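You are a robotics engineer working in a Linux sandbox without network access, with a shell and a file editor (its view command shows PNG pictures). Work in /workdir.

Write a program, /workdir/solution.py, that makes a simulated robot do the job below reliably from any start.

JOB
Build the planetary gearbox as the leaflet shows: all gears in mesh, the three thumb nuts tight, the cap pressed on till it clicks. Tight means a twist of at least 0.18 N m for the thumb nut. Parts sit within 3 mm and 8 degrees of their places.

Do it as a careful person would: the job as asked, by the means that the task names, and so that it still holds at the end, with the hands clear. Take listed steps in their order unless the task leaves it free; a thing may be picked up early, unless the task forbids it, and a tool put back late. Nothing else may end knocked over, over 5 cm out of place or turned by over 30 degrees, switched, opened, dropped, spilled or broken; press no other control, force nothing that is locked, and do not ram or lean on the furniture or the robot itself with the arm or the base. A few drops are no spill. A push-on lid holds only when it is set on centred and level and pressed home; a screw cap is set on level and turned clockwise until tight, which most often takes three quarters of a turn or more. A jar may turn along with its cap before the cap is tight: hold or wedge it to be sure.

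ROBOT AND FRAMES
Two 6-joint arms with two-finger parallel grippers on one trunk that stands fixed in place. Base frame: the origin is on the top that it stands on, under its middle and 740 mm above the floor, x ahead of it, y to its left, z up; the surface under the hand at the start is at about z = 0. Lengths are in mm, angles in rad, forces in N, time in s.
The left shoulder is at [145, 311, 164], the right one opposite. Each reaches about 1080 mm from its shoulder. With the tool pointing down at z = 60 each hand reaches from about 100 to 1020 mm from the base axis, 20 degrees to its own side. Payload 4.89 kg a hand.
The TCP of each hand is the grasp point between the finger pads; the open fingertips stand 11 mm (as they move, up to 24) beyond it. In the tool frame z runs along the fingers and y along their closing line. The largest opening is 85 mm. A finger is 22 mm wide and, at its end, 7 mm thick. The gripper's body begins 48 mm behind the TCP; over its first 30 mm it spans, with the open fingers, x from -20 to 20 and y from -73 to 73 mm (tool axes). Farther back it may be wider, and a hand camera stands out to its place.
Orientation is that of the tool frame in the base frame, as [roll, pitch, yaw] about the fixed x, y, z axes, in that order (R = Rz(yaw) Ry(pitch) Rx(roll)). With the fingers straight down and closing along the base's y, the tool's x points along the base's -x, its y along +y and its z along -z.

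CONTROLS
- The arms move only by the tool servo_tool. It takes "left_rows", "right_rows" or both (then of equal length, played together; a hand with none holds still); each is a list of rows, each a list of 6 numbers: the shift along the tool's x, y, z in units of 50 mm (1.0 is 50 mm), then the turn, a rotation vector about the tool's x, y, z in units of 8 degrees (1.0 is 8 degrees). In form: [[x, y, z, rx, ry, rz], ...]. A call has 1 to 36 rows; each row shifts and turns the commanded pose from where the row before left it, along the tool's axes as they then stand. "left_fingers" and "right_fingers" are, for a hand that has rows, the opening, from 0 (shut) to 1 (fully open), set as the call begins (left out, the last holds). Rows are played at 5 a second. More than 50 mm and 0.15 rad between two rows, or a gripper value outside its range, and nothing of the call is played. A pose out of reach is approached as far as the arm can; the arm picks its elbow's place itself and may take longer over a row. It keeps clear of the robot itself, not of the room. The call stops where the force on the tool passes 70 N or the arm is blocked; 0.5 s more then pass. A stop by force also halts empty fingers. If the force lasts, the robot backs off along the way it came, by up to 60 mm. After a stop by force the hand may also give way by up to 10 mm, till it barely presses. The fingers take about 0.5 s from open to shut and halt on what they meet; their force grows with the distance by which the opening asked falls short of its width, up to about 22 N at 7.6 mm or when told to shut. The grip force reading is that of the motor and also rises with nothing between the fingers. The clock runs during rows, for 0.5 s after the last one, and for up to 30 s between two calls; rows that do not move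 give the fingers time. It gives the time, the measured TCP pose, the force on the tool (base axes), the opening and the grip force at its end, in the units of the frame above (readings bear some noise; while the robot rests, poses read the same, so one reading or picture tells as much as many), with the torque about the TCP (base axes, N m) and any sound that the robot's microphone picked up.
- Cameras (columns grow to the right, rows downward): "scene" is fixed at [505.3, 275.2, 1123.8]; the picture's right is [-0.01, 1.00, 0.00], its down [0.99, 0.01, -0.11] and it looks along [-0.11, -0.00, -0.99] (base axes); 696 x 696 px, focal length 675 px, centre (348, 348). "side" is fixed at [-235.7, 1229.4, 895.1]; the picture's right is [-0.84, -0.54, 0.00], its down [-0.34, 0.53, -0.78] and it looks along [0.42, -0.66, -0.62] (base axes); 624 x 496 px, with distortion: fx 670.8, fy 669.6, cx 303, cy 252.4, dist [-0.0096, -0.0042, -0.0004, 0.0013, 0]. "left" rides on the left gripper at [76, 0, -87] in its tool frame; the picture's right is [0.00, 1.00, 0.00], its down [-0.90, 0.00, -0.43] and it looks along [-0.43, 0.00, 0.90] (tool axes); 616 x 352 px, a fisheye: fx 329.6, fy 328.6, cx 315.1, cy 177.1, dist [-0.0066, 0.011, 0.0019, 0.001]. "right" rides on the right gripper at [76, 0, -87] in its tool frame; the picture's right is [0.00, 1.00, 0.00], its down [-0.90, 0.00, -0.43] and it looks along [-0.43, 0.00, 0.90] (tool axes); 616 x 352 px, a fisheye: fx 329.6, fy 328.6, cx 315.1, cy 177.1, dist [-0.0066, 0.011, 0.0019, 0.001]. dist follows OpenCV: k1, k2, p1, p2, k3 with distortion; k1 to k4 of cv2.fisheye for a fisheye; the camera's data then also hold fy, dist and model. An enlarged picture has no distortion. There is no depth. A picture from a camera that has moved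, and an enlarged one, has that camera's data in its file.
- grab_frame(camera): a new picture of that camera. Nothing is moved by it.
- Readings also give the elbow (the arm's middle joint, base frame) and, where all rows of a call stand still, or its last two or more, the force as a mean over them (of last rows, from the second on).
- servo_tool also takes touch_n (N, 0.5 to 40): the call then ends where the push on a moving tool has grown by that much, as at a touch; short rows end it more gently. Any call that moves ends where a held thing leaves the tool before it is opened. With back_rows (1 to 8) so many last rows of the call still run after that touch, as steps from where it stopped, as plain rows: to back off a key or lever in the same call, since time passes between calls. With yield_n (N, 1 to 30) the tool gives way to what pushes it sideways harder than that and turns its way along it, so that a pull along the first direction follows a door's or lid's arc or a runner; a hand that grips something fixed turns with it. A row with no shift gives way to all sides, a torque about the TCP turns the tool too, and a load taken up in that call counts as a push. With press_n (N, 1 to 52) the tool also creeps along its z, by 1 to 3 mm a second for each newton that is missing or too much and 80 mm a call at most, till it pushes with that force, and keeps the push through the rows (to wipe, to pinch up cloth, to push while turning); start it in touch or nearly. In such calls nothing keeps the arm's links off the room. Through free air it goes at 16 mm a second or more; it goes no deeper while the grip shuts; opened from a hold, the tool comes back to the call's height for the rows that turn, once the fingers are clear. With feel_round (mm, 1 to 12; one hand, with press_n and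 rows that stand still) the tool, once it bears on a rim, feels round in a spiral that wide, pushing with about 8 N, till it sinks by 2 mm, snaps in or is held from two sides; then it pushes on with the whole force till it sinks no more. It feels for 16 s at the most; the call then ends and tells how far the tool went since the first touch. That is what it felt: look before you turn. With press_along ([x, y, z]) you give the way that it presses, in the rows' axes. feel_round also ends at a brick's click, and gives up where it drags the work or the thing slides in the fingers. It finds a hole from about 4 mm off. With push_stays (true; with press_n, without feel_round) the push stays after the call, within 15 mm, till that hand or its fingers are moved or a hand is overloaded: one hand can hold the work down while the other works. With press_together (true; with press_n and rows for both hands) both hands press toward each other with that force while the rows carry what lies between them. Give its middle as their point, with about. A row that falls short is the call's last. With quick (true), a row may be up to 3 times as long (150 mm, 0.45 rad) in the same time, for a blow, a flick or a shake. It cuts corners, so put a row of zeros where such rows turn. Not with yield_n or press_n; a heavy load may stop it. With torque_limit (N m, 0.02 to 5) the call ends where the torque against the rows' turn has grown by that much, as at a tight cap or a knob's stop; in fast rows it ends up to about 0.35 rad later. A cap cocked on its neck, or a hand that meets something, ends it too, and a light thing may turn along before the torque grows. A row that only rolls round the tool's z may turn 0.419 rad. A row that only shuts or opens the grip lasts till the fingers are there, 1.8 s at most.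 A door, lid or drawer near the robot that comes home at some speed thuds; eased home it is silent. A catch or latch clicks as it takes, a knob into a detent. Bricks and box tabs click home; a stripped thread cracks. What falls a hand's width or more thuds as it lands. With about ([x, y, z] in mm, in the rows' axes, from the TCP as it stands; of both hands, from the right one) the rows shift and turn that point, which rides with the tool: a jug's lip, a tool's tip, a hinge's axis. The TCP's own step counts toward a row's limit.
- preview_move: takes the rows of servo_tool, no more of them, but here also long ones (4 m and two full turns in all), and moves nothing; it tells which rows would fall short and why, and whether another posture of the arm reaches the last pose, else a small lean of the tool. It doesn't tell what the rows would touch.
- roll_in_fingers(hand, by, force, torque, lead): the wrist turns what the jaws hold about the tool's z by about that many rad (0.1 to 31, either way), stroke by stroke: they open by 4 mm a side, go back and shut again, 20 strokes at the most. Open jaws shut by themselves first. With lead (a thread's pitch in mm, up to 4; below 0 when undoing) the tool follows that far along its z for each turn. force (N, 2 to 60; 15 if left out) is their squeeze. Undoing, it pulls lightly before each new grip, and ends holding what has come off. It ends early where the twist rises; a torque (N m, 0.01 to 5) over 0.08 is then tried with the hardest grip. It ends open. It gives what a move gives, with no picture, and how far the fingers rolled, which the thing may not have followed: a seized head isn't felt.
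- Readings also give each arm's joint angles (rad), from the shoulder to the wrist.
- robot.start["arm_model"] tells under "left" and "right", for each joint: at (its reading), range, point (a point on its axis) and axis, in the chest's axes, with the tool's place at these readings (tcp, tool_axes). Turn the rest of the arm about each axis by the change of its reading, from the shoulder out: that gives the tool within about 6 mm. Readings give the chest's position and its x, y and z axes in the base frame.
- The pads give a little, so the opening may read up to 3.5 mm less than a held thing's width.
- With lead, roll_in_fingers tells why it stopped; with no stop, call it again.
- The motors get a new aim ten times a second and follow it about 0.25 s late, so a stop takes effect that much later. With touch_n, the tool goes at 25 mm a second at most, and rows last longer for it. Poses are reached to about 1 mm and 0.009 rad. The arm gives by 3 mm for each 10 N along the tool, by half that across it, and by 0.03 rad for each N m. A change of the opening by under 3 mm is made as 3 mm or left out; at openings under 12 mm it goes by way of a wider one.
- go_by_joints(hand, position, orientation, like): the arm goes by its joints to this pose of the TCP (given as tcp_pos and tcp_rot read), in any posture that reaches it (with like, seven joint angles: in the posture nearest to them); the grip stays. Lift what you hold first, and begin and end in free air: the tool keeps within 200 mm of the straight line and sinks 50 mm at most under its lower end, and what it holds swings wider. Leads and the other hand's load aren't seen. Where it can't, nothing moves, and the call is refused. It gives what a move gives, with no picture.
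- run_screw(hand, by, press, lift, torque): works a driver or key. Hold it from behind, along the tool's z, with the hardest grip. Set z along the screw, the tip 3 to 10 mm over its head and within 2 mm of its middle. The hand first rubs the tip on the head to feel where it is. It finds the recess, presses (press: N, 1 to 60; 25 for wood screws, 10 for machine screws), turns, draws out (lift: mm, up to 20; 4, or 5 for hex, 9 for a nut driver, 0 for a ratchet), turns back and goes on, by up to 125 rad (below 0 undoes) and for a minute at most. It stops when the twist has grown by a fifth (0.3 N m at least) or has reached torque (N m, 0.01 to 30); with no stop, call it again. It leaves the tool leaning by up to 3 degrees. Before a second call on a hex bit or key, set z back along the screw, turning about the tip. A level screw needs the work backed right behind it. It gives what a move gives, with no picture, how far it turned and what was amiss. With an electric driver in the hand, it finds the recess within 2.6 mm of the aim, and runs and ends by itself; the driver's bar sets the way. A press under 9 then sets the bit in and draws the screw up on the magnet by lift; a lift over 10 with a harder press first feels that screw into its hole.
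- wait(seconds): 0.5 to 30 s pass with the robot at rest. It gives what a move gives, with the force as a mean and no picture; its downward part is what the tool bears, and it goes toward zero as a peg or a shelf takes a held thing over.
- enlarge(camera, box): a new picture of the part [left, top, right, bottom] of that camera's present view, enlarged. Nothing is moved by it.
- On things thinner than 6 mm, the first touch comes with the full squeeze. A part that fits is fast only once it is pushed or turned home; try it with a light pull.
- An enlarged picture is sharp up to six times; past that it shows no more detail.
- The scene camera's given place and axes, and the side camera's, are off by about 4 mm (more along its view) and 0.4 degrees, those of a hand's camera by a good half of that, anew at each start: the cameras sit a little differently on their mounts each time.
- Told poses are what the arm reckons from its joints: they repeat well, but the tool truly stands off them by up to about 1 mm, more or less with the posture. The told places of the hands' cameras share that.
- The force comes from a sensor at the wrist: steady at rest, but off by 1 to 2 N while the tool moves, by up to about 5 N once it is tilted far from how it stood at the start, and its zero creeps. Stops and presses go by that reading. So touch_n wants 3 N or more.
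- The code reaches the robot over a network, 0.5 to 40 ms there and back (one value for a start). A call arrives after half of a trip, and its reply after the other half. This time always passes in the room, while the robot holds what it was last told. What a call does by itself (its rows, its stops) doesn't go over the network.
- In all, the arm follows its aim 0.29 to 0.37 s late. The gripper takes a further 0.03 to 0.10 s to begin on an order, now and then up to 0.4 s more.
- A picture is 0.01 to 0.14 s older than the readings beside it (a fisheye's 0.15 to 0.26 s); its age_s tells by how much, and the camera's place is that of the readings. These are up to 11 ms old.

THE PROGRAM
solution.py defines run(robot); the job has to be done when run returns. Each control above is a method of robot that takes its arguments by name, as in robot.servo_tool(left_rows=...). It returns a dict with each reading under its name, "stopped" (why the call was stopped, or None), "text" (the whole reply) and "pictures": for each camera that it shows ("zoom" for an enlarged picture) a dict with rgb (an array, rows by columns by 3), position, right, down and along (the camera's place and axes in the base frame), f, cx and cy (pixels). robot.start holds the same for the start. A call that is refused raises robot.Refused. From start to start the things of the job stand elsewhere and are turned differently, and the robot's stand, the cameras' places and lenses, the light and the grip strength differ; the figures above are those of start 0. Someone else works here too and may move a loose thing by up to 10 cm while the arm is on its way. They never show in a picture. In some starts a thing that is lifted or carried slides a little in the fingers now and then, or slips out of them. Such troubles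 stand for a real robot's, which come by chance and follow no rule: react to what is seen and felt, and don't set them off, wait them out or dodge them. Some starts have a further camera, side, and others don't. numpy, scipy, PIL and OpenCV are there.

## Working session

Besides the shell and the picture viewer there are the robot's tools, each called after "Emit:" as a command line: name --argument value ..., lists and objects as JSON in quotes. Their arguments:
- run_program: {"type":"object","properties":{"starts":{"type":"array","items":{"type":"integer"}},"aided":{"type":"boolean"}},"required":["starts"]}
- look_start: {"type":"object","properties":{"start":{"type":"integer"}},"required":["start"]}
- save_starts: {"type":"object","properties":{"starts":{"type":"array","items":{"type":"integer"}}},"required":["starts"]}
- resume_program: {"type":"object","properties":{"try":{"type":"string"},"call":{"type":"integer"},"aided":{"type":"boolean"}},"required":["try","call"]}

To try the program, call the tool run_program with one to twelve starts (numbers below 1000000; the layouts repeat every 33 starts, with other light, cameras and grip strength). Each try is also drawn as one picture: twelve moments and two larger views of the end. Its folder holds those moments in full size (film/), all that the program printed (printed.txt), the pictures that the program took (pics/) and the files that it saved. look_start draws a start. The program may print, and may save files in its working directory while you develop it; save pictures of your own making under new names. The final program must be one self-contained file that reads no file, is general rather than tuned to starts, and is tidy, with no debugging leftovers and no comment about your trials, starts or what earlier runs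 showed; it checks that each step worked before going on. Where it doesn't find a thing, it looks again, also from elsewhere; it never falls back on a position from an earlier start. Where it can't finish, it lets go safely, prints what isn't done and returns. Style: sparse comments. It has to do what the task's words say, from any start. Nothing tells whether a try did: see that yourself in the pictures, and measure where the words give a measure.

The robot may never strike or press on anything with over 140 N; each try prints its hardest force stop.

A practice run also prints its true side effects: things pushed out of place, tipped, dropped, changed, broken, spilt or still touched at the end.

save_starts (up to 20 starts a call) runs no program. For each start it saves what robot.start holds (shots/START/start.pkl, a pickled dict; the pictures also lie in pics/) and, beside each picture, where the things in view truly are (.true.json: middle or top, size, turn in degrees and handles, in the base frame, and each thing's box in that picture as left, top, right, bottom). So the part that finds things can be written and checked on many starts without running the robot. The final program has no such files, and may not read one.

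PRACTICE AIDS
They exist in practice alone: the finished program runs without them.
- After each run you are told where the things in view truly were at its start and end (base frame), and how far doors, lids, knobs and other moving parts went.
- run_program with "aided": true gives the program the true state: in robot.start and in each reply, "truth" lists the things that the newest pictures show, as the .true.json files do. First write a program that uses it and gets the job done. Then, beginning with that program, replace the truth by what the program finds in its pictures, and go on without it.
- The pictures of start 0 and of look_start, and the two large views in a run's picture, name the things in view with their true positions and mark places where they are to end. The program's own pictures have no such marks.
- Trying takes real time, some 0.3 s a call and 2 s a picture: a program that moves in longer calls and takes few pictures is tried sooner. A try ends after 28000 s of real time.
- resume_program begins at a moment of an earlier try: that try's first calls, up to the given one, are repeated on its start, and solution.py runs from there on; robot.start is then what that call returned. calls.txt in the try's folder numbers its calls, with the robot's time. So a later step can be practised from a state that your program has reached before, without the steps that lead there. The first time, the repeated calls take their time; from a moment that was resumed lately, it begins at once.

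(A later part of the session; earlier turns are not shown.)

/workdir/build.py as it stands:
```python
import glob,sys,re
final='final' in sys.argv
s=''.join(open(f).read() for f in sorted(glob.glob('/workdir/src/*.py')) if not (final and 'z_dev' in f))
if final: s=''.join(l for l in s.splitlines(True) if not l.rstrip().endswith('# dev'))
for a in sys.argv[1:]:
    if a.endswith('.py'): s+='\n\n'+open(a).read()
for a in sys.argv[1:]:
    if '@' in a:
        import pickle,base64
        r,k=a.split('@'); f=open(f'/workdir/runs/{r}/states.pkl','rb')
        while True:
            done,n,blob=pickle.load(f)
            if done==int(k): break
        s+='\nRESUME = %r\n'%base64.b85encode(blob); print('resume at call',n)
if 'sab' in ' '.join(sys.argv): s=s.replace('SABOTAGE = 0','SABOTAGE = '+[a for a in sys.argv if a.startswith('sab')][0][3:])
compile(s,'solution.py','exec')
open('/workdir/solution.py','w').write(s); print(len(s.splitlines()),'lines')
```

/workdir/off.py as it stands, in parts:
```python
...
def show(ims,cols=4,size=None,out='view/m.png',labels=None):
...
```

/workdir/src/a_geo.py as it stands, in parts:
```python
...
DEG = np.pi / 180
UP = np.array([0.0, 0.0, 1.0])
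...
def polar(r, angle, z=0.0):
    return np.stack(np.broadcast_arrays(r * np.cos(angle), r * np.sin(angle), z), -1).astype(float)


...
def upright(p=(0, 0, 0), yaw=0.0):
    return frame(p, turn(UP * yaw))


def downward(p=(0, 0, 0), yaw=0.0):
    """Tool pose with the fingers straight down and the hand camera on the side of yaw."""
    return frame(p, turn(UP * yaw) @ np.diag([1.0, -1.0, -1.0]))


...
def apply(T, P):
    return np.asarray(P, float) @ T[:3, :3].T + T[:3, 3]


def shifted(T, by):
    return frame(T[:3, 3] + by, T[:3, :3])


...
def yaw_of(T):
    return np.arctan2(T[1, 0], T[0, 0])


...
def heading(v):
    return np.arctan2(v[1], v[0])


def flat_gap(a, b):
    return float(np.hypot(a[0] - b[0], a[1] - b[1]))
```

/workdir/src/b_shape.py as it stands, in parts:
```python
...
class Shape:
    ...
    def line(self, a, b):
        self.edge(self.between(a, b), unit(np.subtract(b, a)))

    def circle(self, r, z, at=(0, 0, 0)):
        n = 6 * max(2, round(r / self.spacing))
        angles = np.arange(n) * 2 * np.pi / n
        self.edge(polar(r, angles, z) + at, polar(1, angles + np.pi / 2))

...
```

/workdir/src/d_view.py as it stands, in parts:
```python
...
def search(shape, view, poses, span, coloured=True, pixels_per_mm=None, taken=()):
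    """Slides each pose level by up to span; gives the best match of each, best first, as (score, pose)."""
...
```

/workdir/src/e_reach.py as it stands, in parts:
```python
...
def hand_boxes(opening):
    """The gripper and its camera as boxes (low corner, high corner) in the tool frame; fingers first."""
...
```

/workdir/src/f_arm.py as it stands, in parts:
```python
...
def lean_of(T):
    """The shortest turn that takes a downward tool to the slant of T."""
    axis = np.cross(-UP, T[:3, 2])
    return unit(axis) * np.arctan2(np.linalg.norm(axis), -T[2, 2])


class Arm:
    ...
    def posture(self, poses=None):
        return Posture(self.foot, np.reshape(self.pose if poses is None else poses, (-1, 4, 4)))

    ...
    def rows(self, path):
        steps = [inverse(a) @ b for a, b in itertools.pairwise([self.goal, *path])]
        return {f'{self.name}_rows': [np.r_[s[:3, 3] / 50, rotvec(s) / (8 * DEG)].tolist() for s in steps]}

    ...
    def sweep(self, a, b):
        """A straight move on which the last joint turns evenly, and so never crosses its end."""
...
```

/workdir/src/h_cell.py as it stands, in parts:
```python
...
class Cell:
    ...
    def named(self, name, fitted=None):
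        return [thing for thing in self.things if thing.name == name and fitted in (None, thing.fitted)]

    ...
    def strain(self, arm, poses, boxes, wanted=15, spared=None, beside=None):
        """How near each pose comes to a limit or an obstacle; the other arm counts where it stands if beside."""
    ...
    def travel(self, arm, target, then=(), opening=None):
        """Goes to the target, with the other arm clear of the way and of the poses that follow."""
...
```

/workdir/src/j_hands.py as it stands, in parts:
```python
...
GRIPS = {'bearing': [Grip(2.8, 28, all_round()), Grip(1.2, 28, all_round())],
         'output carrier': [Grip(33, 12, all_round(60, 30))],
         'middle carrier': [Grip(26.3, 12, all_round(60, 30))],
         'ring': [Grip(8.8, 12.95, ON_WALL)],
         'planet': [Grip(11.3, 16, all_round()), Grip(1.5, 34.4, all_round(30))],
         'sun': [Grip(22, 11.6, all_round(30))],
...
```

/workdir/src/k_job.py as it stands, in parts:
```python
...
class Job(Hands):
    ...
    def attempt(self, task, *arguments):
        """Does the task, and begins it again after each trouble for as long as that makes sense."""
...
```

```bash
cd /workdir && cat > probe_r.py <<'EOF'
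def run(robot):
    job = Job(robot); job.attempt(job.survey)
    L, R = job.arms
    rng = np.random.default_rng(0); data = []
    def park(other, r, bearing):
        place = other.foot + polar(r, other.side * bearing * DEG, 390)
        return downward(place, other.posture(downward(place)).heading[0] + np.pi + 0.3)
    for arm, parkat, n in ((L, (470, 100), 260), (L, (470, 60), 120), (R, (600, 18), 220)):
        other = job.other(arm)
        job.travel(other, park(other, *parkat))
        job.travel(arm, downward((200, -200, 250), 75 * DEG), opening=31)
        k = 0
        while k < n:
            if k % 2: p = np.array([93.16, -313.18, 0])
            else: p = R.foot + polar(rng.uniform(95, 230), rng.uniform(-0.3, 2.0))
            tools = GRIPS['cap'][0].tools(np.radians(rng.choice([-64, -48, -32, -16, 0, 0, 16, 32, 48, 64])))
            T = upright(p) @ tools[rng.integers(len(tools))]
            s = job.strain(arm, [T, shifted(T, 150 * UP)], hand_boxes(31), 5, job.named('cap')[0])
            if s[0] > 4 or s[1] > 1.5: continue
            k += 1
            way = arm.sweep(arm.goal, shifted(T, 200 * UP)); way = way[::-1][::len(way) // 6 + 1][::-1]
            path = way + [shifted(T, z * UP) for z in np.r_[170, 140, 120, 100, 90, 80:-6:-4]]
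            try: text = robot.preview_move(**arm.rows(path))['text']
            except robot.Refused as e: text = 'REFUSED ' + str(e)
            data.append((arm.name, other.pose, np.array(path), len(way), s, text))
        pickle.dump(data, open('reach.pkl', 'wb'))
EOF
python3 build.py probe_r.py
```

```text
1995 lines
```

Emit:
run_program --starts '[39]'

```text
start 39: the program ran to its end; ended at 128 s after 673 calls; force stops 0; side effects: none; picture: runs/026_start39/film.png
truly, at the start (base frame, mm): gearbox base middle [312.0, -97.0, 54.0], turned 94.0 degrees; ring gear middle [143.0, 33.0, 12.0], turned -3.0 degrees; ring gear middle [620.0, 226.0, 12.0], turned -97.0 degrees; output carrier middle [396.0, -296.0, 24.0], turned 176.0 degrees; middle carrier middle [404.0, -579.0, 20.0], turned 107.0 degrees; planet gear middle [173.0, -104.0, 9.0], turned -119.0 degrees; planet gear middle [364.0, -381.0, 9.0], turned 8.0 degrees; planet gear middle [225.0, -230.0, 9.0], turned -138.0 degrees; planet gear middle [445.0, -414.0, 9.0], turned 92.0 degrees; planet gear middle [297.0, -390.0, 9.0], turned -60.0 degrees; planet gear middle [540.0, -453.0, 9.0], turned -118.0 degrees; sun gear middle [302.0, -272.0, 28.0], turned 112.0 degrees; gearbox lid middle [354.0, 93.0, 8.0], turned -43.0 degrees; ball bearing middle [244.0, 280.0, 4.0], turned -161.0 degrees; ball bearing middle [265.0, 221.0, 4.0], turned -95.0 degrees; gearbox crank middle [471.0, -358.0, 16.0], turned -175.0 degrees
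truly, at the end (base frame, mm): gearbox base middle [312.0, -97.0, 54.0], turned 94.0 degrees; ring gear middle [143.0, 33.0, 12.0], turned -3.0 degrees; ring gear middle [620.0, 226.0, 12.0], turned -97.0 degrees; output carrier middle [396.0, -296.0, 24.0], turned 176.0 degrees; middle carrier middle [404.0, -579.0, 20.0], turned 107.0 degrees; planet gear middle [173.0, -104.0, 9.0], turned -119.0 degrees; planet gear middle [364.0, -381.0, 9.0], turned 8.0 degrees; planet gear middle [225.0, -230.0, 9.0], turned -138.0 degrees; planet gear middle [445.0, -414.0, 9.0], turned 92.0 degrees; planet gear middle [297.0, -390.0, 9.0], turned -60.0 degrees; planet gear middle [540.0, -453.0, 9.0], turned -118.0 degrees; sun gear middle [302.0, -272.0, 28.0], turned 112.0 degrees; gearbox lid middle [354.0, 93.0, 8.0], turned -43.0 degrees; ball bearing middle [244.0, 280.0, 4.0], turned -161.0 degrees; ball bearing middle [265.0, 221.0, 4.0], turned -95.0 degrees; gearbox crank middle [471.0, -358.0, 16.0], turned -175.0 degrees
```

```bash
cd /workdir && python3 build.py && python3 -c "
import pickle,collections
d=pickle.load(open('runs/026_start39/reach.pkl','rb'))
print(len(d))
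for x in d[:8]+d[-5:]: print(x[0],x[3],x[4],x[5][:500]); print()
"; cat off.py
```

```text
1967 lines
600
left 5 [0. 0.] left hand would fall short: row 6, 7, 8, 9, 10, 11, 12, 13, 14, 15, 16, 17, 18, 19, 20, 21, 22, 23, 24, 25, 26, 27, 28, 29, 30, 31, 32 (row 6: the arm would meet the other arm; short by 20.0 mm and 0.0 rad; another posture of the arm reaches the last pose)

left 5 [1.55614927 0.7771346 ] left hand would fall short: row 8, 9, 10, 11, 12, 13, 14, 15, 16, 17, 18, 19, 20, 21, 22, 23, 24, 25, 26, 27, 28, 29, 30, 31, 32 (row 8: the arm would meet the other arm; short by 12.0 mm and 0.0 rad; no clear posture reaches the last pose from here)

left 5 [0. 0.] every row is in reach

left 6 [0.33679489 0.        ] left hand would fall short: row 18, 19, 20, 21, 22, 23, 24, 25, 26, 27, 28, 29, 30, 31, 32, 33 (row 18: the arm would meet the robot's body; short by 6.0 mm and 0.0 rad; another posture of the arm reaches the last pose)

left 5 [0.43345702 0.00669313] left hand would fall short: row 7, 8, 9, 10, 11, 12, 13, 14, 15, 16, 17, 18, 19, 20, 21, 22, 23, 24, 25, 26, 27, 28, 29, 30, 31, 32 (row 7: the arm would meet the other arm; short by 11.0 mm and 0.0 rad; another posture of the arm reaches the last pose)

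left 5 [3.19782249 1.49145225] left hand would fall short: row 6, 7, 8, 9, 10, 11, 12, 13, 14, 15, 16, 17, 18, 19, 20, 21, 22, 23, 24, 25, 26, 27, 28, 29, 30, 31, 32 (row 6: the arm would meet the other arm; short by 6.0 mm and 0.0 rad; no clear posture reaches the last pose from here)

left 6 [1.36688105 0.        ] every row is in reach

left 6 [0.01391573 0.00010063] left hand would fall short: row 18, 19, 20, 21, 22, 23, 24, 25, 26, 27, 28, 29, 30, 31, 32, 33 (row 18: the arm would meet the robot's body; short by 6.0 mm and 0.0 rad; another posture of the arm reaches the last pose)

right 6 [0.89372593 0.66590591] right hand would fall short: row 16, 17, 18, 19, 20, 21, 22, 23, 24, 25, 26, 27, 28, 29, 30, 31, 32, 33 (row 16: the arm would meet the robot's body; short by 5.0 mm and 0.0 rad; no clear posture reaches the last pose from here; it does with the tool turned by [-0.436, -0.087, -0.279] rad about the base axes)

right 5 [2.1396374  1.09459372] right hand would fall short: row 6, 7, 8, 9, 10, 11, 12, 13, 14, 15, 16, 17, 18, 19, 20, 21, 22, 23, 24, 25, 26, 27, 28, 29, 30, 31, 32 (row 6: the arm would meet the robot's body; short by 20.0 mm and 0.0 rad; no clear posture reaches the last pose from here)

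right 6 [1.35221407 0.33415336] right hand would fall short: row 19, 20, 21, 22, 23, 24, 25, 26, 27, 28, 29, 30, 31, 32, 33 (row 19: the arm would meet the robot's body; short by 7.0 mm and 0.0 rad; another posture of the arm reaches the last pose)

right 6 [3.95060289 0.        ] every row is in reach

right 6 [1.58056733 0.86341743] right hand would fall short: row 18, 19, 20, 21, 22, 23, 24, 25, 26, 27, 28, 29, 30, 31, 32, 33 (row 18: the arm would meet the robot's body; short by 4.0 mm and 0.0 rad; another posture of the arm reaches the last pose)

import os,glob,json
os.environ['OFFLINE']='1'
exec(''.join(open(f).read() for f in sorted(glob.glob('/workdir/src/*.py'))))
from PIL import Image, ImageDraw
def records(run):
    out=[]
    with open(glob.glob(f'/workdir/runs/{run}/views.pkl')[0],'rb') as f:
        while True:
            try: out.append(pickle.load(f))
            except Exception: return out
def mkview(d):
    v=View(dict(rgb=cv2.imdecode(np.frombuffer(d['jpg'],'u1'),1),f=d['f'],cx=d['middle'][0],cy=d['middle'][1]),d['eye'],d['axes']); v.tool=d['tool']; v.d=d; v.wood=d.get('wood'); v.name=d['name']
    return v
def views(run): return [mkview(d) for d in records(run)]
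NAMES={'gearbox base':('base',(0,-5.3)),'ring gear':('ring',(0,-6.75)),'output carrier':('output carrier',(0,7.5)),'middle carrier':('middle carrier',(0,7.5)),'planet gear':('planet',(0,0)),'sun gear':('sun',(0,0)),'gearbox lid':('lid',(0,-6.75)),'ball bearing':('bearing',(0,0)),'gearbox crank':('crank',(-16,0))}
def truth(s):
    th={}
    for f in glob.glob(f'/workdir/shots/{s%33}/pics/*.true.json'):
        for t in json.load(open(f))['things']:
            k,o=NAMES[t['name']]; th[k,tuple(t['centre'])]=(k,upright((*t['centre'][:2],t['foot_top_z'][0]),t['yaw']*DEG)@frame((*o,0)))
    return list(th.values())
def show(ims,cols=4,size=None,out='view/m.png',labels=None):
    ims=[Image.fromarray(np.asarray(i)) if not isinstance(i,Image.Image) else i for i in ims]
    if size: ims=[i.resize((int(i.width*size/max(i.size)),int(i.height*size/max(i.size))),Image.LANCZOS) for i in ims]
    w=max(i.width for i in ims);h=max(i.height for i in ims); cols=min(cols,len(ims))
    W=Image.new('RGB',(w*cols,h*((len(ims)+cols-1)//cols)))
    for k,i in enumerate(ims):
        i=i.convert('RGB')
        if labels: ImageDraw.Draw(i).text((3,3),str(labels[k]),fill='magenta',font_size=15,stroke_width=1,stroke_fill='black')
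        W.paste(i,(w*(k%cols),h*(k//cols)))
    W.save('/workdir/'+out)
def overlay(v,*items):
    im=v.rgb.copy()
    for kind,T in items:
        for u in v.project(apply(T,v.edges(SHAPES[kind],T)[0])): cv2.circle(im,(int(u[0]*8-4),int(u[1]*8-4)),10,(0,255,255),-1,cv2.LINE_AA,3)
    return im
import zlib
class Fake:
    class Refused(Exception): pass
def job_at(run,k):
    global RESUME
    f=open(f'/workdir/runs/{run}/states.pkl','rb')
    while True:
        done,n,blob=pickle.load(f)
        if done==k: break
    r=Fake(); r.saved=pickle.loads(zlib.decompress(blob)); r.start=r.now=r.saved['start']
    j=Job(r); RESUME=1; restore(j); RESUME=None
    for a in j.arms: a.pose=a.goal
    return j
def cmap(j):
    j.clutter.gap(np.zeros((1,3))); s=j.clutter.field<=0
    h=(s*np.arange(1,31)).max(2); im=cv2.applyColorMap((h*11).clip(0,255).astype('u1'),cv2.COLORMAP_JET)[...,::-1].copy(); im[h==0]=30
    im=cv2.resize(im,None,fx=5,fy=5,interpolation=cv2.INTER_NEAREST)
    def px(p): return (int((p[1]+1120)/14*5+2),int((p[0]+80)/14*5+2))
    for t in j.things: cv2.circle(im,px(t.place),int(t.shape.radius/14*5),(255,255,255),1)
    for a in j.arms: cv2.circle(im,px(a.foot),27,(255,0,255),1)
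    return im[::-1,::-1].copy()
```

View /workdir/runs/026_start39/film.png

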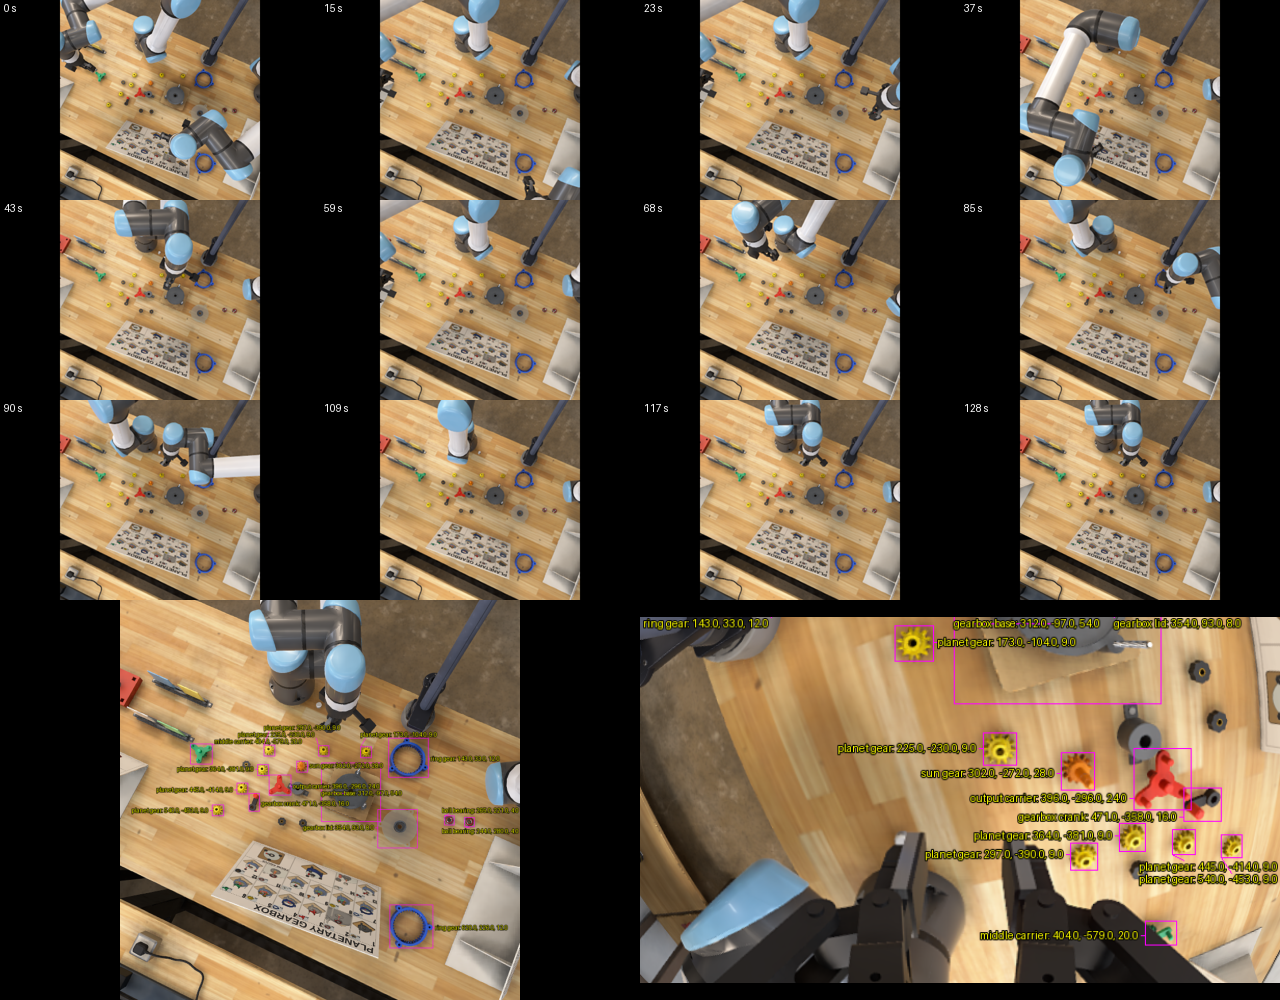

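```bash
cd /workdir && cat > t.py <<'EOF'
from off import *
import re,collections
d=pickle.load(open('runs/026_start39/reach.pkl','rb'))
rows=[]
for i,(name,other,path,nw,s,text) in enumerate(d):
    m=re.search(r'short: row ([\d, ]+) \(row \d+: ([^;]*)',text)
    bad=[int(x) for x in m.group(1).split(',')] if m else []
    why=m.group(2) if m else text[:30]
    T=path[-2]
    zs=[round(path[b-1][2,3]-T[2,3]) for b in bad]
    rows.append((i,name,T,zs,why,s,other))
print(collections.Counter((r[1],r[0]<260,r[4]) for r in rows))
for i,name,T,zs,why,s,other in sorted(rows,key=lambda r:(r[0]>=260,r[0]>=380,r[5][0])):
    tip=apply(T,UP*24)
    if flat_gap(tip,(93.16,-313.18))<12 and s[0]<1.5:
        print(i,name,round(yaw_of(T)/DEG),(lean_of(T)/DEG).round()[:2],s.round(2),zs[:1],zs[-1:],why[-14:])
EOF
python3 t.py | awk '!seen[$2$3$4$5$6$7$8]++' | head -120
```

```text
Counter({('left', True, 'the arm would meet the other arm'): 126, ('right', False, "the arm would meet the robot's body"): 115, ('right', False, 'every row is in reach'): 105, ('left', False, 'the arm would meet the other arm'): 87, ('left', True, 'every row is in reach'): 80, ('left', True, "the arm would meet the robot's body"): 53, ('left', False, 'every row is in reach'): 25, ('left', False, "the arm would meet the robot's body"): 8, ('left', True, 'joint 3 at its end (1 is at the shoulder)'): 1})
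23 left -105 [-46.  12.] [0. 0.] [52] [-4] e robot's body
25 left 75 [-31.   8.] [0. 0.] [56] [-4] e robot's body
7 left -120 [-42.  24.] [0.01 0.  ] [56] [-4] e robot's body
91 left 60 [-42.  24.] [0.01 0.  ] [56] [-4] e robot's body
70 left 90 [-32.   0.] [0.02 0.  ] [] [] ow is in reach
157 left 60 [-28.  16.] [0.02 0.  ] [60] [-4] e robot's body
213 left 90 [-32.   0.] [0.04 0.01] [] [] ow is in reach
49 left 45 [-23.  23.] [0.1  0.04] [64] [-4] e robot's body
123 left 105 [-31.  -8.] [0.13 0.06] [56] [-4] e robot's body
147 left -150 [-24.  42.] [0.17 0.09] [68] [-4] e robot's body
51 left 30 [-16.  28.] [0.19 0.1 ] [68] [-4] e robot's body
87 left 60 [-14.   8.] [0.21 0.  ] [64] [-4] e robot's body
73 left 120 [-28. -16.] [0.21 0.12] [60] [-4] e robot's body
203 left -135 [-34.  34.] [0.25 0.03] [64] [-4] e robot's body
185 left 90 [-16.   0.] [0.27 0.01] [] [] ow is in reach
239 left -165 [-12.  46.] [0.27 0.17] [68] [-4] e robot's body
97 left 135 [-34. -34.] [0.31 0.2 ] [64] [-4] e robot's body
177 left 90 [-48.   0.] [0.31 0.  ] [] [] ow is in reach
3 left -105 [-31.   8.] [0.34 0.  ] [56] [-4] e robot's body
205 left 15 [-8. 31.] [0.41 0.25] [120] [-4]  the other arm
139 left 30 [-8. 14.] [0.48 0.19] [64] [-4] e robot's body
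9 left 180 [ 0. 48.] [0.52 0.41] [140] [-4]  the other arm
93 left 0 [ 0. 48.] [0.52 0.41] [140] [-4]  the other arm
89 left -90 [-32.   0.] [0.53 0.01] [] [] ow is in reach
77 left -165 [-8. 31.] [0.57 0.25] [120] [-4]  the other arm
65 left 135 [-23. -23.] [0.61 0.37] [64] [-4] e robot's body
135 left -135 [-23.  23.] [0.69 0.04] [64] [-4] e robot's body
105 left -60 [-28. -16.] [0.71 0.12] [60] [-4] e robot's body
15 left -150 [-16.  28.] [0.74 0.1 ] [68] [-4] e robot's body
207 left -165 [-17.  62.] [1.04 0.11] [68] [-4] e robot's body
155 left -60 [-42. -24.] [1.1  0.49] [120] [-4] e robot's body
31 left 120 [-42. -24.] [1.1  0.49] [140] [-4] e robot's body
255 left 180 [ 0. 64.] [1.17 0.21] [68] [-4] e robot's body
67 left -165 [-4. 15.] [1.21 0.63] [140] [-4]  the other arm
85 left 15 [-4. 15.] [1.21 0.63] [140] [-4]  the other arm
41 left 180 [ 0. 32.] [1.21 0.72] [140] [-4]  the other arm
143 left 0 [ 0. 32.] [1.21 0.72] [140] [-4]  the other arm
371 left 75 [-46.  12.] [0. 0.] [52] [-4] e robot's body
267 left 120 [-28. -16.] [0.21 0.12] [170] [-4]  the other arm
285 left -90 [-48.   0.] [0.39 0.08] [] [] ow is in reach
273 left 45 [-11.  11.] [0.39 0.04] [200] [-4]  the other arm
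335 left -120 [-28.  16.] [0.45 0.  ] [170] [-4]  the other arm
295 left 30 [-8. 14.] [0.48 0.19] [207] [-4]  the other arm
283 left 120 [-14.  -8.] [0.59 0.3 ] [170] [-4]  the other arm
311 left -45 [-23. -23.] [0.61 0.37] [170] [-4]  the other arm
367 left 135 [-23. -23.] [0.61 0.37] [170] [-4]  the other arm
315 left -30 [-24. -42.] [0.75 0.57] [170] [-4]  the other arm
265 left -165 [-17.  62.] [1.04 0.11] [208] [-4]  the other arm
297 left -165 [-4. 15.] [1.21 0.63] [207] [-4]  the other arm
399 right -105 [-46.  12.] [0.09 0.81] [52] [-4] e robot's body
403 right 75 [-46.  12.] [0.09 0.81] [52] [-4] e robot's body
582 right -75 [-46. -12.] [0.09 0.06] [] [] ow is in reach
381 right 90 [-48.   0.] [0.24 0.53] [] [] ow is in reach
413 right -90 [-48.   0.] [0.24 0.53] [] [] ow is in reach
395 right 90 [-32.   0.] [0.28 1.14] [90] [-4] e robot's body
387 right -75 [-46. -12.] [0.46 0.3 ] [52] [-4] e robot's body
505 right 105 [-46. -12.] [0.46 0.3 ] [52] [-4] e robot's body
385 right 120 [-42. -24.] [0.65 0.45] [60] [-4] e robot's body
415 right -60 [-42. -24.] [0.65 0.45] [60] [-4] e robot's body
532 right -30 [-24. -42.] [0.82 0.52] [52] [-4] e robot's body
383 right -105 [-62.  17.] [0.88 0.39] [] [] ow is in reach
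393 right 105 [-31.  -8.] [0.88 0.89] [80] [-4] e robot's body
391 right -45 [-34. -34.] [0.89 0.67] [64] [-4] e robot's body
493 right 135 [-34. -34.] [0.89 0.67] [64] [-4] e robot's body
487 right -90 [-64.   0.] [0.98 0.2 ] [] [] ow is in reach
449 right -75 [-62. -17.] [1.23 0.18] [] [] ow is in reach
421 right -60 [-55. -32.] [1.35 0.33] [52] [-4] e robot's body
```

```bash
cd /workdir && cat >> t.py <<'EOF'
print('----')
im=np.full((900,900,3),255,'u1')
def px(p): return (int(450-(p[1]+330)*2.5),int(700-(p[0])*2.2))
cv2.circle(im,px((60,-420)),int(76*2.4),(0,0,0),1)
for i,name,T,zs,why,s,other in rows:
    tip=apply(T,UP*24)
    if zs and zs[0]>=100: continue
    c=(0,160,0) if not zs else (255,0,0) if 'body' in why else (0,0,255)
    cv2.circle(im,px(tip),4,c,-1)
    cv2.line(im,px(tip),px(apply(T,UP*10)),c,1)
    if zs: cv2.putText(im,str(zs[0]),px(tip),0,0.4,c)
for x in range(0,300,50): cv2.putText(im,str(x),px((x,-160)),0,0.4,(0,0,0))
for y in range(-500,-150,50): cv2.putText(im,str(y),px((-60,y)),0,0.4,(0,0,0))
show([im])
EOF
python3 t.py >/dev/null
```

```text
(no output)
```

View /workdir/view/m.png

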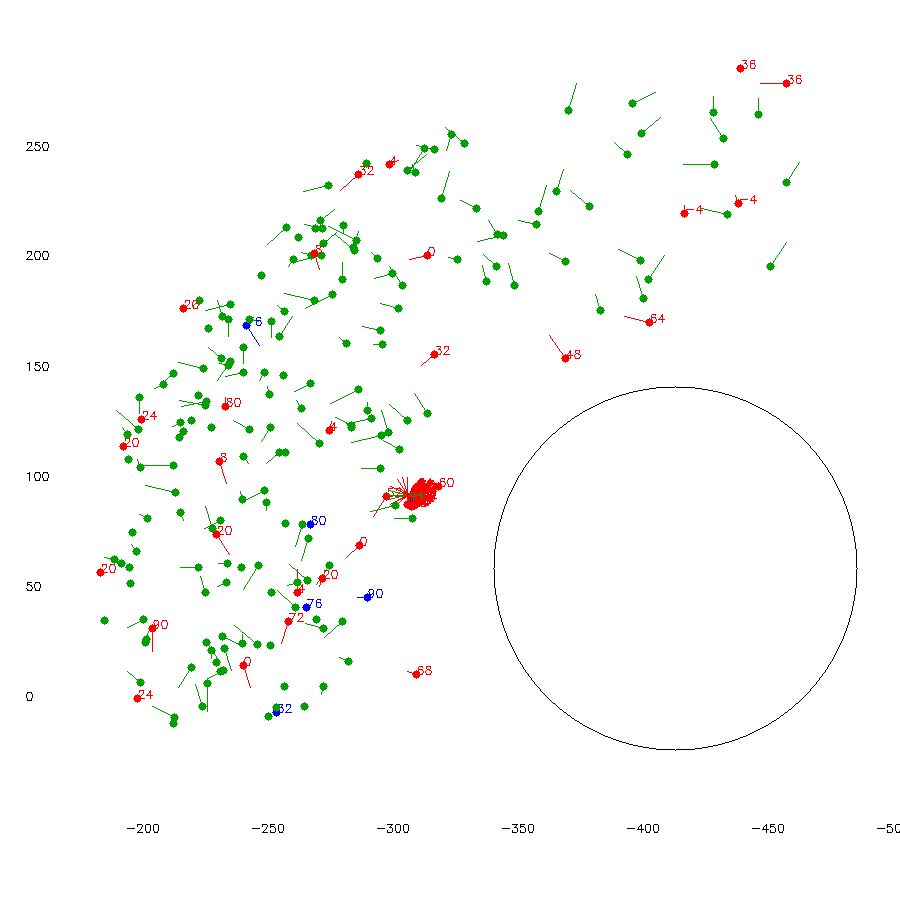

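```bash
cd /workdir && cat > t2.py <<'EOF'
from off import *
import re
d=pickle.load(open('runs/026_start39/reach.pkl','rb'))
boxes=hand_boxes(31)
corners=np.array([c for b in boxes for c in itertools.product(*b.T)])
def dist(T,a,h):
    P=apply(T,corners)-[60,-420,0]
    return np.linalg.norm(np.maximum(np.c_[abs(P[:,:2])-a,P[:,2]-h],0),axis=1).min()
for i,(name,other,path,nw,s,text) in enumerate(d[:260]):
    m=re.search(r'short: row ([\d, ]+) \(row \d+: ([^;]*)',text)
    bad=[int(x) for x in m.group(1).split(',')] if m else []
    if bad and 'body' in m.group(2): print('bad',round(yaw_of(path[-1])/DEG),apply(path[bad[0]-1],UP*24).round(),[round(dist(path[k],75.5,h),1) for h in (40,45,50) for k in (bad[0]-2,bad[0]-1)])
    elif not bad and dist(path[-1],75.5,45)<40: print('ok',round(dist(path[-1],75.5,45),1))
res={}
for f in sorted(glob.glob('runs/*/states.pkl')):
    try: done,n,blob=pickle.load(open(f,'rb'))
    except Exception: continue
    if done: continue
    s=int(f.split('start')[1].split('/')[0]); dd=pickle.loads(zlib.decompress(blob))
    for name,pose,_ in dd['things']:
        for foot in ((60,420),(60,-420)):
            g=np.linalg.norm(np.maximum(abs(pose[:2,3]-foot)-75.5,0))
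            if g<75 and name!='holder': print(s%33,f[5:16],name,pose[:2,3].round(),round(g))
EOF
python3 t2.py | awk '!seen[$0]++'
```

```text
bad -105 [  92. -318.   64.] [np.float64(36.9), np.float64(33.1), np.float64(32.2), np.float64(28.5), np.float64(27.6), np.float64(24.1)]
bad -120 [  90. -318.   67.] [np.float64(32.0), np.float64(29.3), np.float64(28.6), np.float64(26.3), np.float64(25.8), np.float64(24.0)]
bad -45 [ 157. -324.   40.] [np.float64(9.7), np.float64(7.7), np.float64(7.4), np.float64(6.1), np.float64(5.2), np.float64(2.6)]
bad -150 [  89. -316.   76.] [np.float64(38.0), np.float64(34.3), np.float64(33.4), np.float64(29.8), np.float64(28.9), np.float64(25.5)]
bad -15 [ 123. -282.    9.] [np.float64(14.9), np.float64(11.6), np.float64(10.9), np.float64(8.5), np.float64(8.1), np.float64(7.5)]
ok 23.1
bad -105 [  92. -319.   63.] [np.float64(33.8), np.float64(31.7), np.float64(31.2), np.float64(29.7), np.float64(28.8), np.float64(25.4)]
bad 75 [  92. -318.   64.] [np.float64(36.9), np.float64(33.1), np.float64(32.2), np.float64(28.5), np.float64(27.6), np.float64(24.1)]
ok 10.7
bad 0 [  49. -269.   15.] [np.float64(15.5), np.float64(12.2), np.float64(11.5), np.float64(9.1), np.float64(8.7), np.float64(8.1)]
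bad 120 [  96. -318.  151.] [np.float64(134.9), np.float64(105.4), np.float64(130.0), np.float64(100.5), np.float64(125.0), np.float64(95.7)]
bad 180 [  33. -211.  101.] [np.float64(122.4), np.float64(114.7), np.float64(118.5), np.float64(111.0), np.float64(114.7), np.float64(107.5)]
bad -150 [  89. -315.   80.] [np.float64(37.0), np.float64(33.3), np.float64(32.3), np.float64(28.7), np.float64(27.8), np.float64(24.3)]
bad 45 [  90. -317.   72.] [np.float64(36.4), np.float64(33.1), np.float64(32.2), np.float64(29.1), np.float64(28.3), np.float64(25.5)]
ok 31.3
bad 30 [  89. -316.   76.] [np.float64(38.0), np.float64(34.3), np.float64(33.4), np.float64(29.8), np.float64(28.9), np.float64(25.5)]
ok 29.9
ok 23.8
ok 16.4
bad 135 [  97. -317.   72.] [np.float64(36.4), np.float64(33.1), np.float64(32.2), np.float64(29.1), np.float64(28.3), np.float64(25.5)]
bad -150 [  91. -315.   69.] [np.float64(35.0), np.float64(31.5), np.float64(30.6), np.float64(27.3), np.float64(26.5), np.float64(23.4)]
ok 20.6
bad 120 [  96. -318.   68.] [np.float64(36.4), np.float64(33.5), np.float64(32.9), np.float64(30.3), np.float64(29.7), np.float64(26.1)]
ok 29.7
ok 38.9
bad 60 [  92. -316.   69.] [np.float64(38.3), np.float64(34.4), np.float64(33.5), np.float64(29.6), np.float64(28.7), np.float64(24.9)]
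ok 17.5
bad 60 [  90. -318.   67.] [np.float64(32.0), np.float64(29.3), np.float64(28.6), np.float64(26.3), np.float64(25.8), np.float64(24.0)]
bad 135 [  97. -317.   75.] [np.float64(35.5), np.float64(32.0), np.float64(31.2), np.float64(27.9), np.float64(27.2), np.float64(24.2)]
ok 29.1
bad -60 [  96. -318.   68.] [np.float64(36.4), np.float64(33.5), np.float64(32.9), np.float64(30.3), np.float64(29.7), np.float64(26.1)]
bad -150 [  75. -237.   31.] [np.float64(26.5), np.float64(26.5), np.float64(26.5), np.float64(25.4), np.float64(24.6), np.float64(21.6)]
ok 3.3
ok 37.7
ok 37.3
bad 105 [  94. -318.   64.] [np.float64(36.9), np.float64(33.1), np.float64(32.2), np.float64(28.5), np.float64(27.6), np.float64(24.1)]
ok 21.1
ok 29.8
bad -135 [  90. -317.   72.] [np.float64(36.4), np.float64(33.1), np.float64(32.2), np.float64(29.1), np.float64(28.3), np.float64(25.5)]
bad 165 [  36. -265.   83.] [np.float64(70.4), np.float64(67.8), np.float64(67.2), np.float64(64.9), np.float64(64.3), np.float64(62.1)]
bad 30 [  91. -315.   69.] [np.float64(35.0), np.float64(31.5), np.float64(30.6), np.float64(27.3), np.float64(26.5), np.float64(23.4)]
bad -150 [  88. -316.   79.] [np.float64(37.4), np.float64(33.7), np.float64(32.8), np.float64(29.1), np.float64(28.2), np.float64(24.8)]
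bad -60 [  96. -318.  131.] [np.float64(105.4), np.float64(86.0), np.float64(100.5), np.float64(81.1), np.float64(95.7), np.float64(76.3)]
bad 60 [  91. -318.   68.] [np.float64(36.4), np.float64(33.5), np.float64(32.9), np.float64(30.3), np.float64(29.7), np.float64(26.1)]
bad 30 [  88. -316.   79.] [np.float64(37.4), np.float64(33.7), np.float64(32.8), np.float64(29.1), np.float64(28.2), np.float64(24.8)]
ok 23.7
ok 27.1
ok 11.2
ok 19.1
bad -165 [ 203. -276.   16.] [np.float64(20.7), np.float64(17.1), np.float64(16.3), np.float64(13.0), np.float64(12.2), np.float64(9.6)]
ok 30.7
ok 18.1
ok 28.9
ok 37.5
ok 35.8
bad -135 [  89. -317.   75.] [np.float64(35.5), np.float64(32.0), np.float64(31.2), np.float64(27.9), np.float64(27.2), np.float64(24.2)]
ok 30.0
bad -165 [  89. -314.   80.] [np.float64(36.2), np.float64(32.4), np.float64(31.5), np.float64(27.7), np.float64(26.8), np.float64(23.1)]
bad 105 [  95. -319.   75.] [np.float64(41.7), np.float64(38.9), np.float64(38.2), np.float64(35.6), np.float64(34.9), np.float64(32.7)]
ok 22.4
ok 26.1
bad -165 [  88. -315.   79.] [np.float64(36.5), np.float64(32.7), np.float64(31.7), np.float64(28.0), np.float64(27.0), np.float64(23.4)]
ok 31.8
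bad 180 [  89. -313.   80.] [np.float64(36.0), np.float64(32.1), np.float64(31.1), np.float64(27.3), np.float64(26.4), np.float64(22.6)]
2 012_start2/ cap [  99. -290.] 54
0 016_start0/ planet [175. 291.] 67
10 016_start10 bearing [179. 445.] 43
11 016_start11 planet [ 151. -531.] 39
11 016_start11 planet [ 193. -352.] 57
2 016_start2/ cap [  99. -290.] 54
4 016_start4/ crank [ 171. -350.] 35
6 016_start6/ cap [  92. -309.] 36
8 016_start8/ output carrier [ 206. -332.] 71
8 016_start8/ crank [  86. -286.] 58
0 017_start0/ planet [176. 289.] 69
10 017_start10 bearing [179. 445.] 44
22 017_start22 planet [ 161. -293.] 58
22 017_start22 nut [ 187. -406.] 52
26 017_start26 planet [ 206. -516.] 73
26 017_start26 planet [  94. -299.] 46
26 017_start26 crank [  86. -548.] 52
26 017_start26 nut [ 176. -328.] 44
28 017_start28 sun [ 200. -321.] 69
28 017_start28 middle carrier [  32. -275.] 69
4 017_start4/ crank [ 171. -350.] 36
6 017_start6/ cap [  92. -309.] 35
8 017_start8/ output carrier [ 205. -333.] 70
8 017_start8/ crank [  85. -287.] 57
22 018_start22 planet [ 161. -293.] 57
22 018_start22 nut [ 187. -406.] 52
28 018_start28 sun [ 200. -321.] 69
28 018_start28 middle carrier [  32. -275.] 69
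6 018_start6/ cap [  92. -310.] 35
20 019_start20 crank [ 206. -441.] 71
28 019_start28 sun [ 200. -321.] 69
28 019_start28 middle carrier [  32. -275.] 69
8 019_start41 crank [  92. -286.] 58
31 021_start31 planet [ 155. -274.] 73
0 021_start33 planet [176. 290.] 68
4 021_start37 crank [ 173. -358.] 38
10 021_start43 bearing [179. 442.] 44
11 021_start44 planet [ 154. -535.] 43
11 021_start44 planet [ 195. -357.] 60
26 021_start59 planet [ 205. -513.] 72
26 021_start59 planet [  93. -297.] 47
26 021_start59 crank [  86. -545.] 50
26 021_start59 nut [ 176. -328.] 44
8 021_start74 output carrier [ 205. -336.] 70
8 021_start74 crank [  86. -289.] 55
2 025_start35 cap [ 104. -291.] 54
6 025_start39 cap [  93. -313.] 31
```

```bash
cd /workdir && cat > t2.py <<'EOF'
from off import *
import re
d=pickle.load(open('runs/026_start39/reach.pkl','rb'))
boxes=hand_boxes(31)
corners=np.array([c for b in boxes for c in itertools.product(*b.T)])
pad=np.array([c for b in boxes[[0,1,4,5]] for c in itertools.product(*b.T)])
im=np.full((800,800,3),255,'u1')
def px(p): return (int(450-(p[1]+380)*3),int(650-(p[0])*3))
cv2.circle(im,px((60,-420)),int(76*3),(0,0,0),1)
cv2.rectangle(im,px((150,-330)),px((-30,-510)),(0,0,0))
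for i,(name,other,path,nw,s,text) in enumerate(d):
    m=re.search(r'short: row ([\d, ]+) \(row \d+: ([^;]*)',text)
    bad=[int(x) for x in m.group(1).split(',')] if m else []
    for k,T in enumerate(path):
        if k+1 in bad: continue
        for p in apply(T,corners):
            if p[2]<66: cv2.circle(im,px(p),1,(0,0,255),-1)
        for p in apply(T,pad):
            if p[2]<66: cv2.circle(im,px(p),2,(0,160,0),-1)
show([im])
EOF
python3 t2.py
```

```text
(no output)
```

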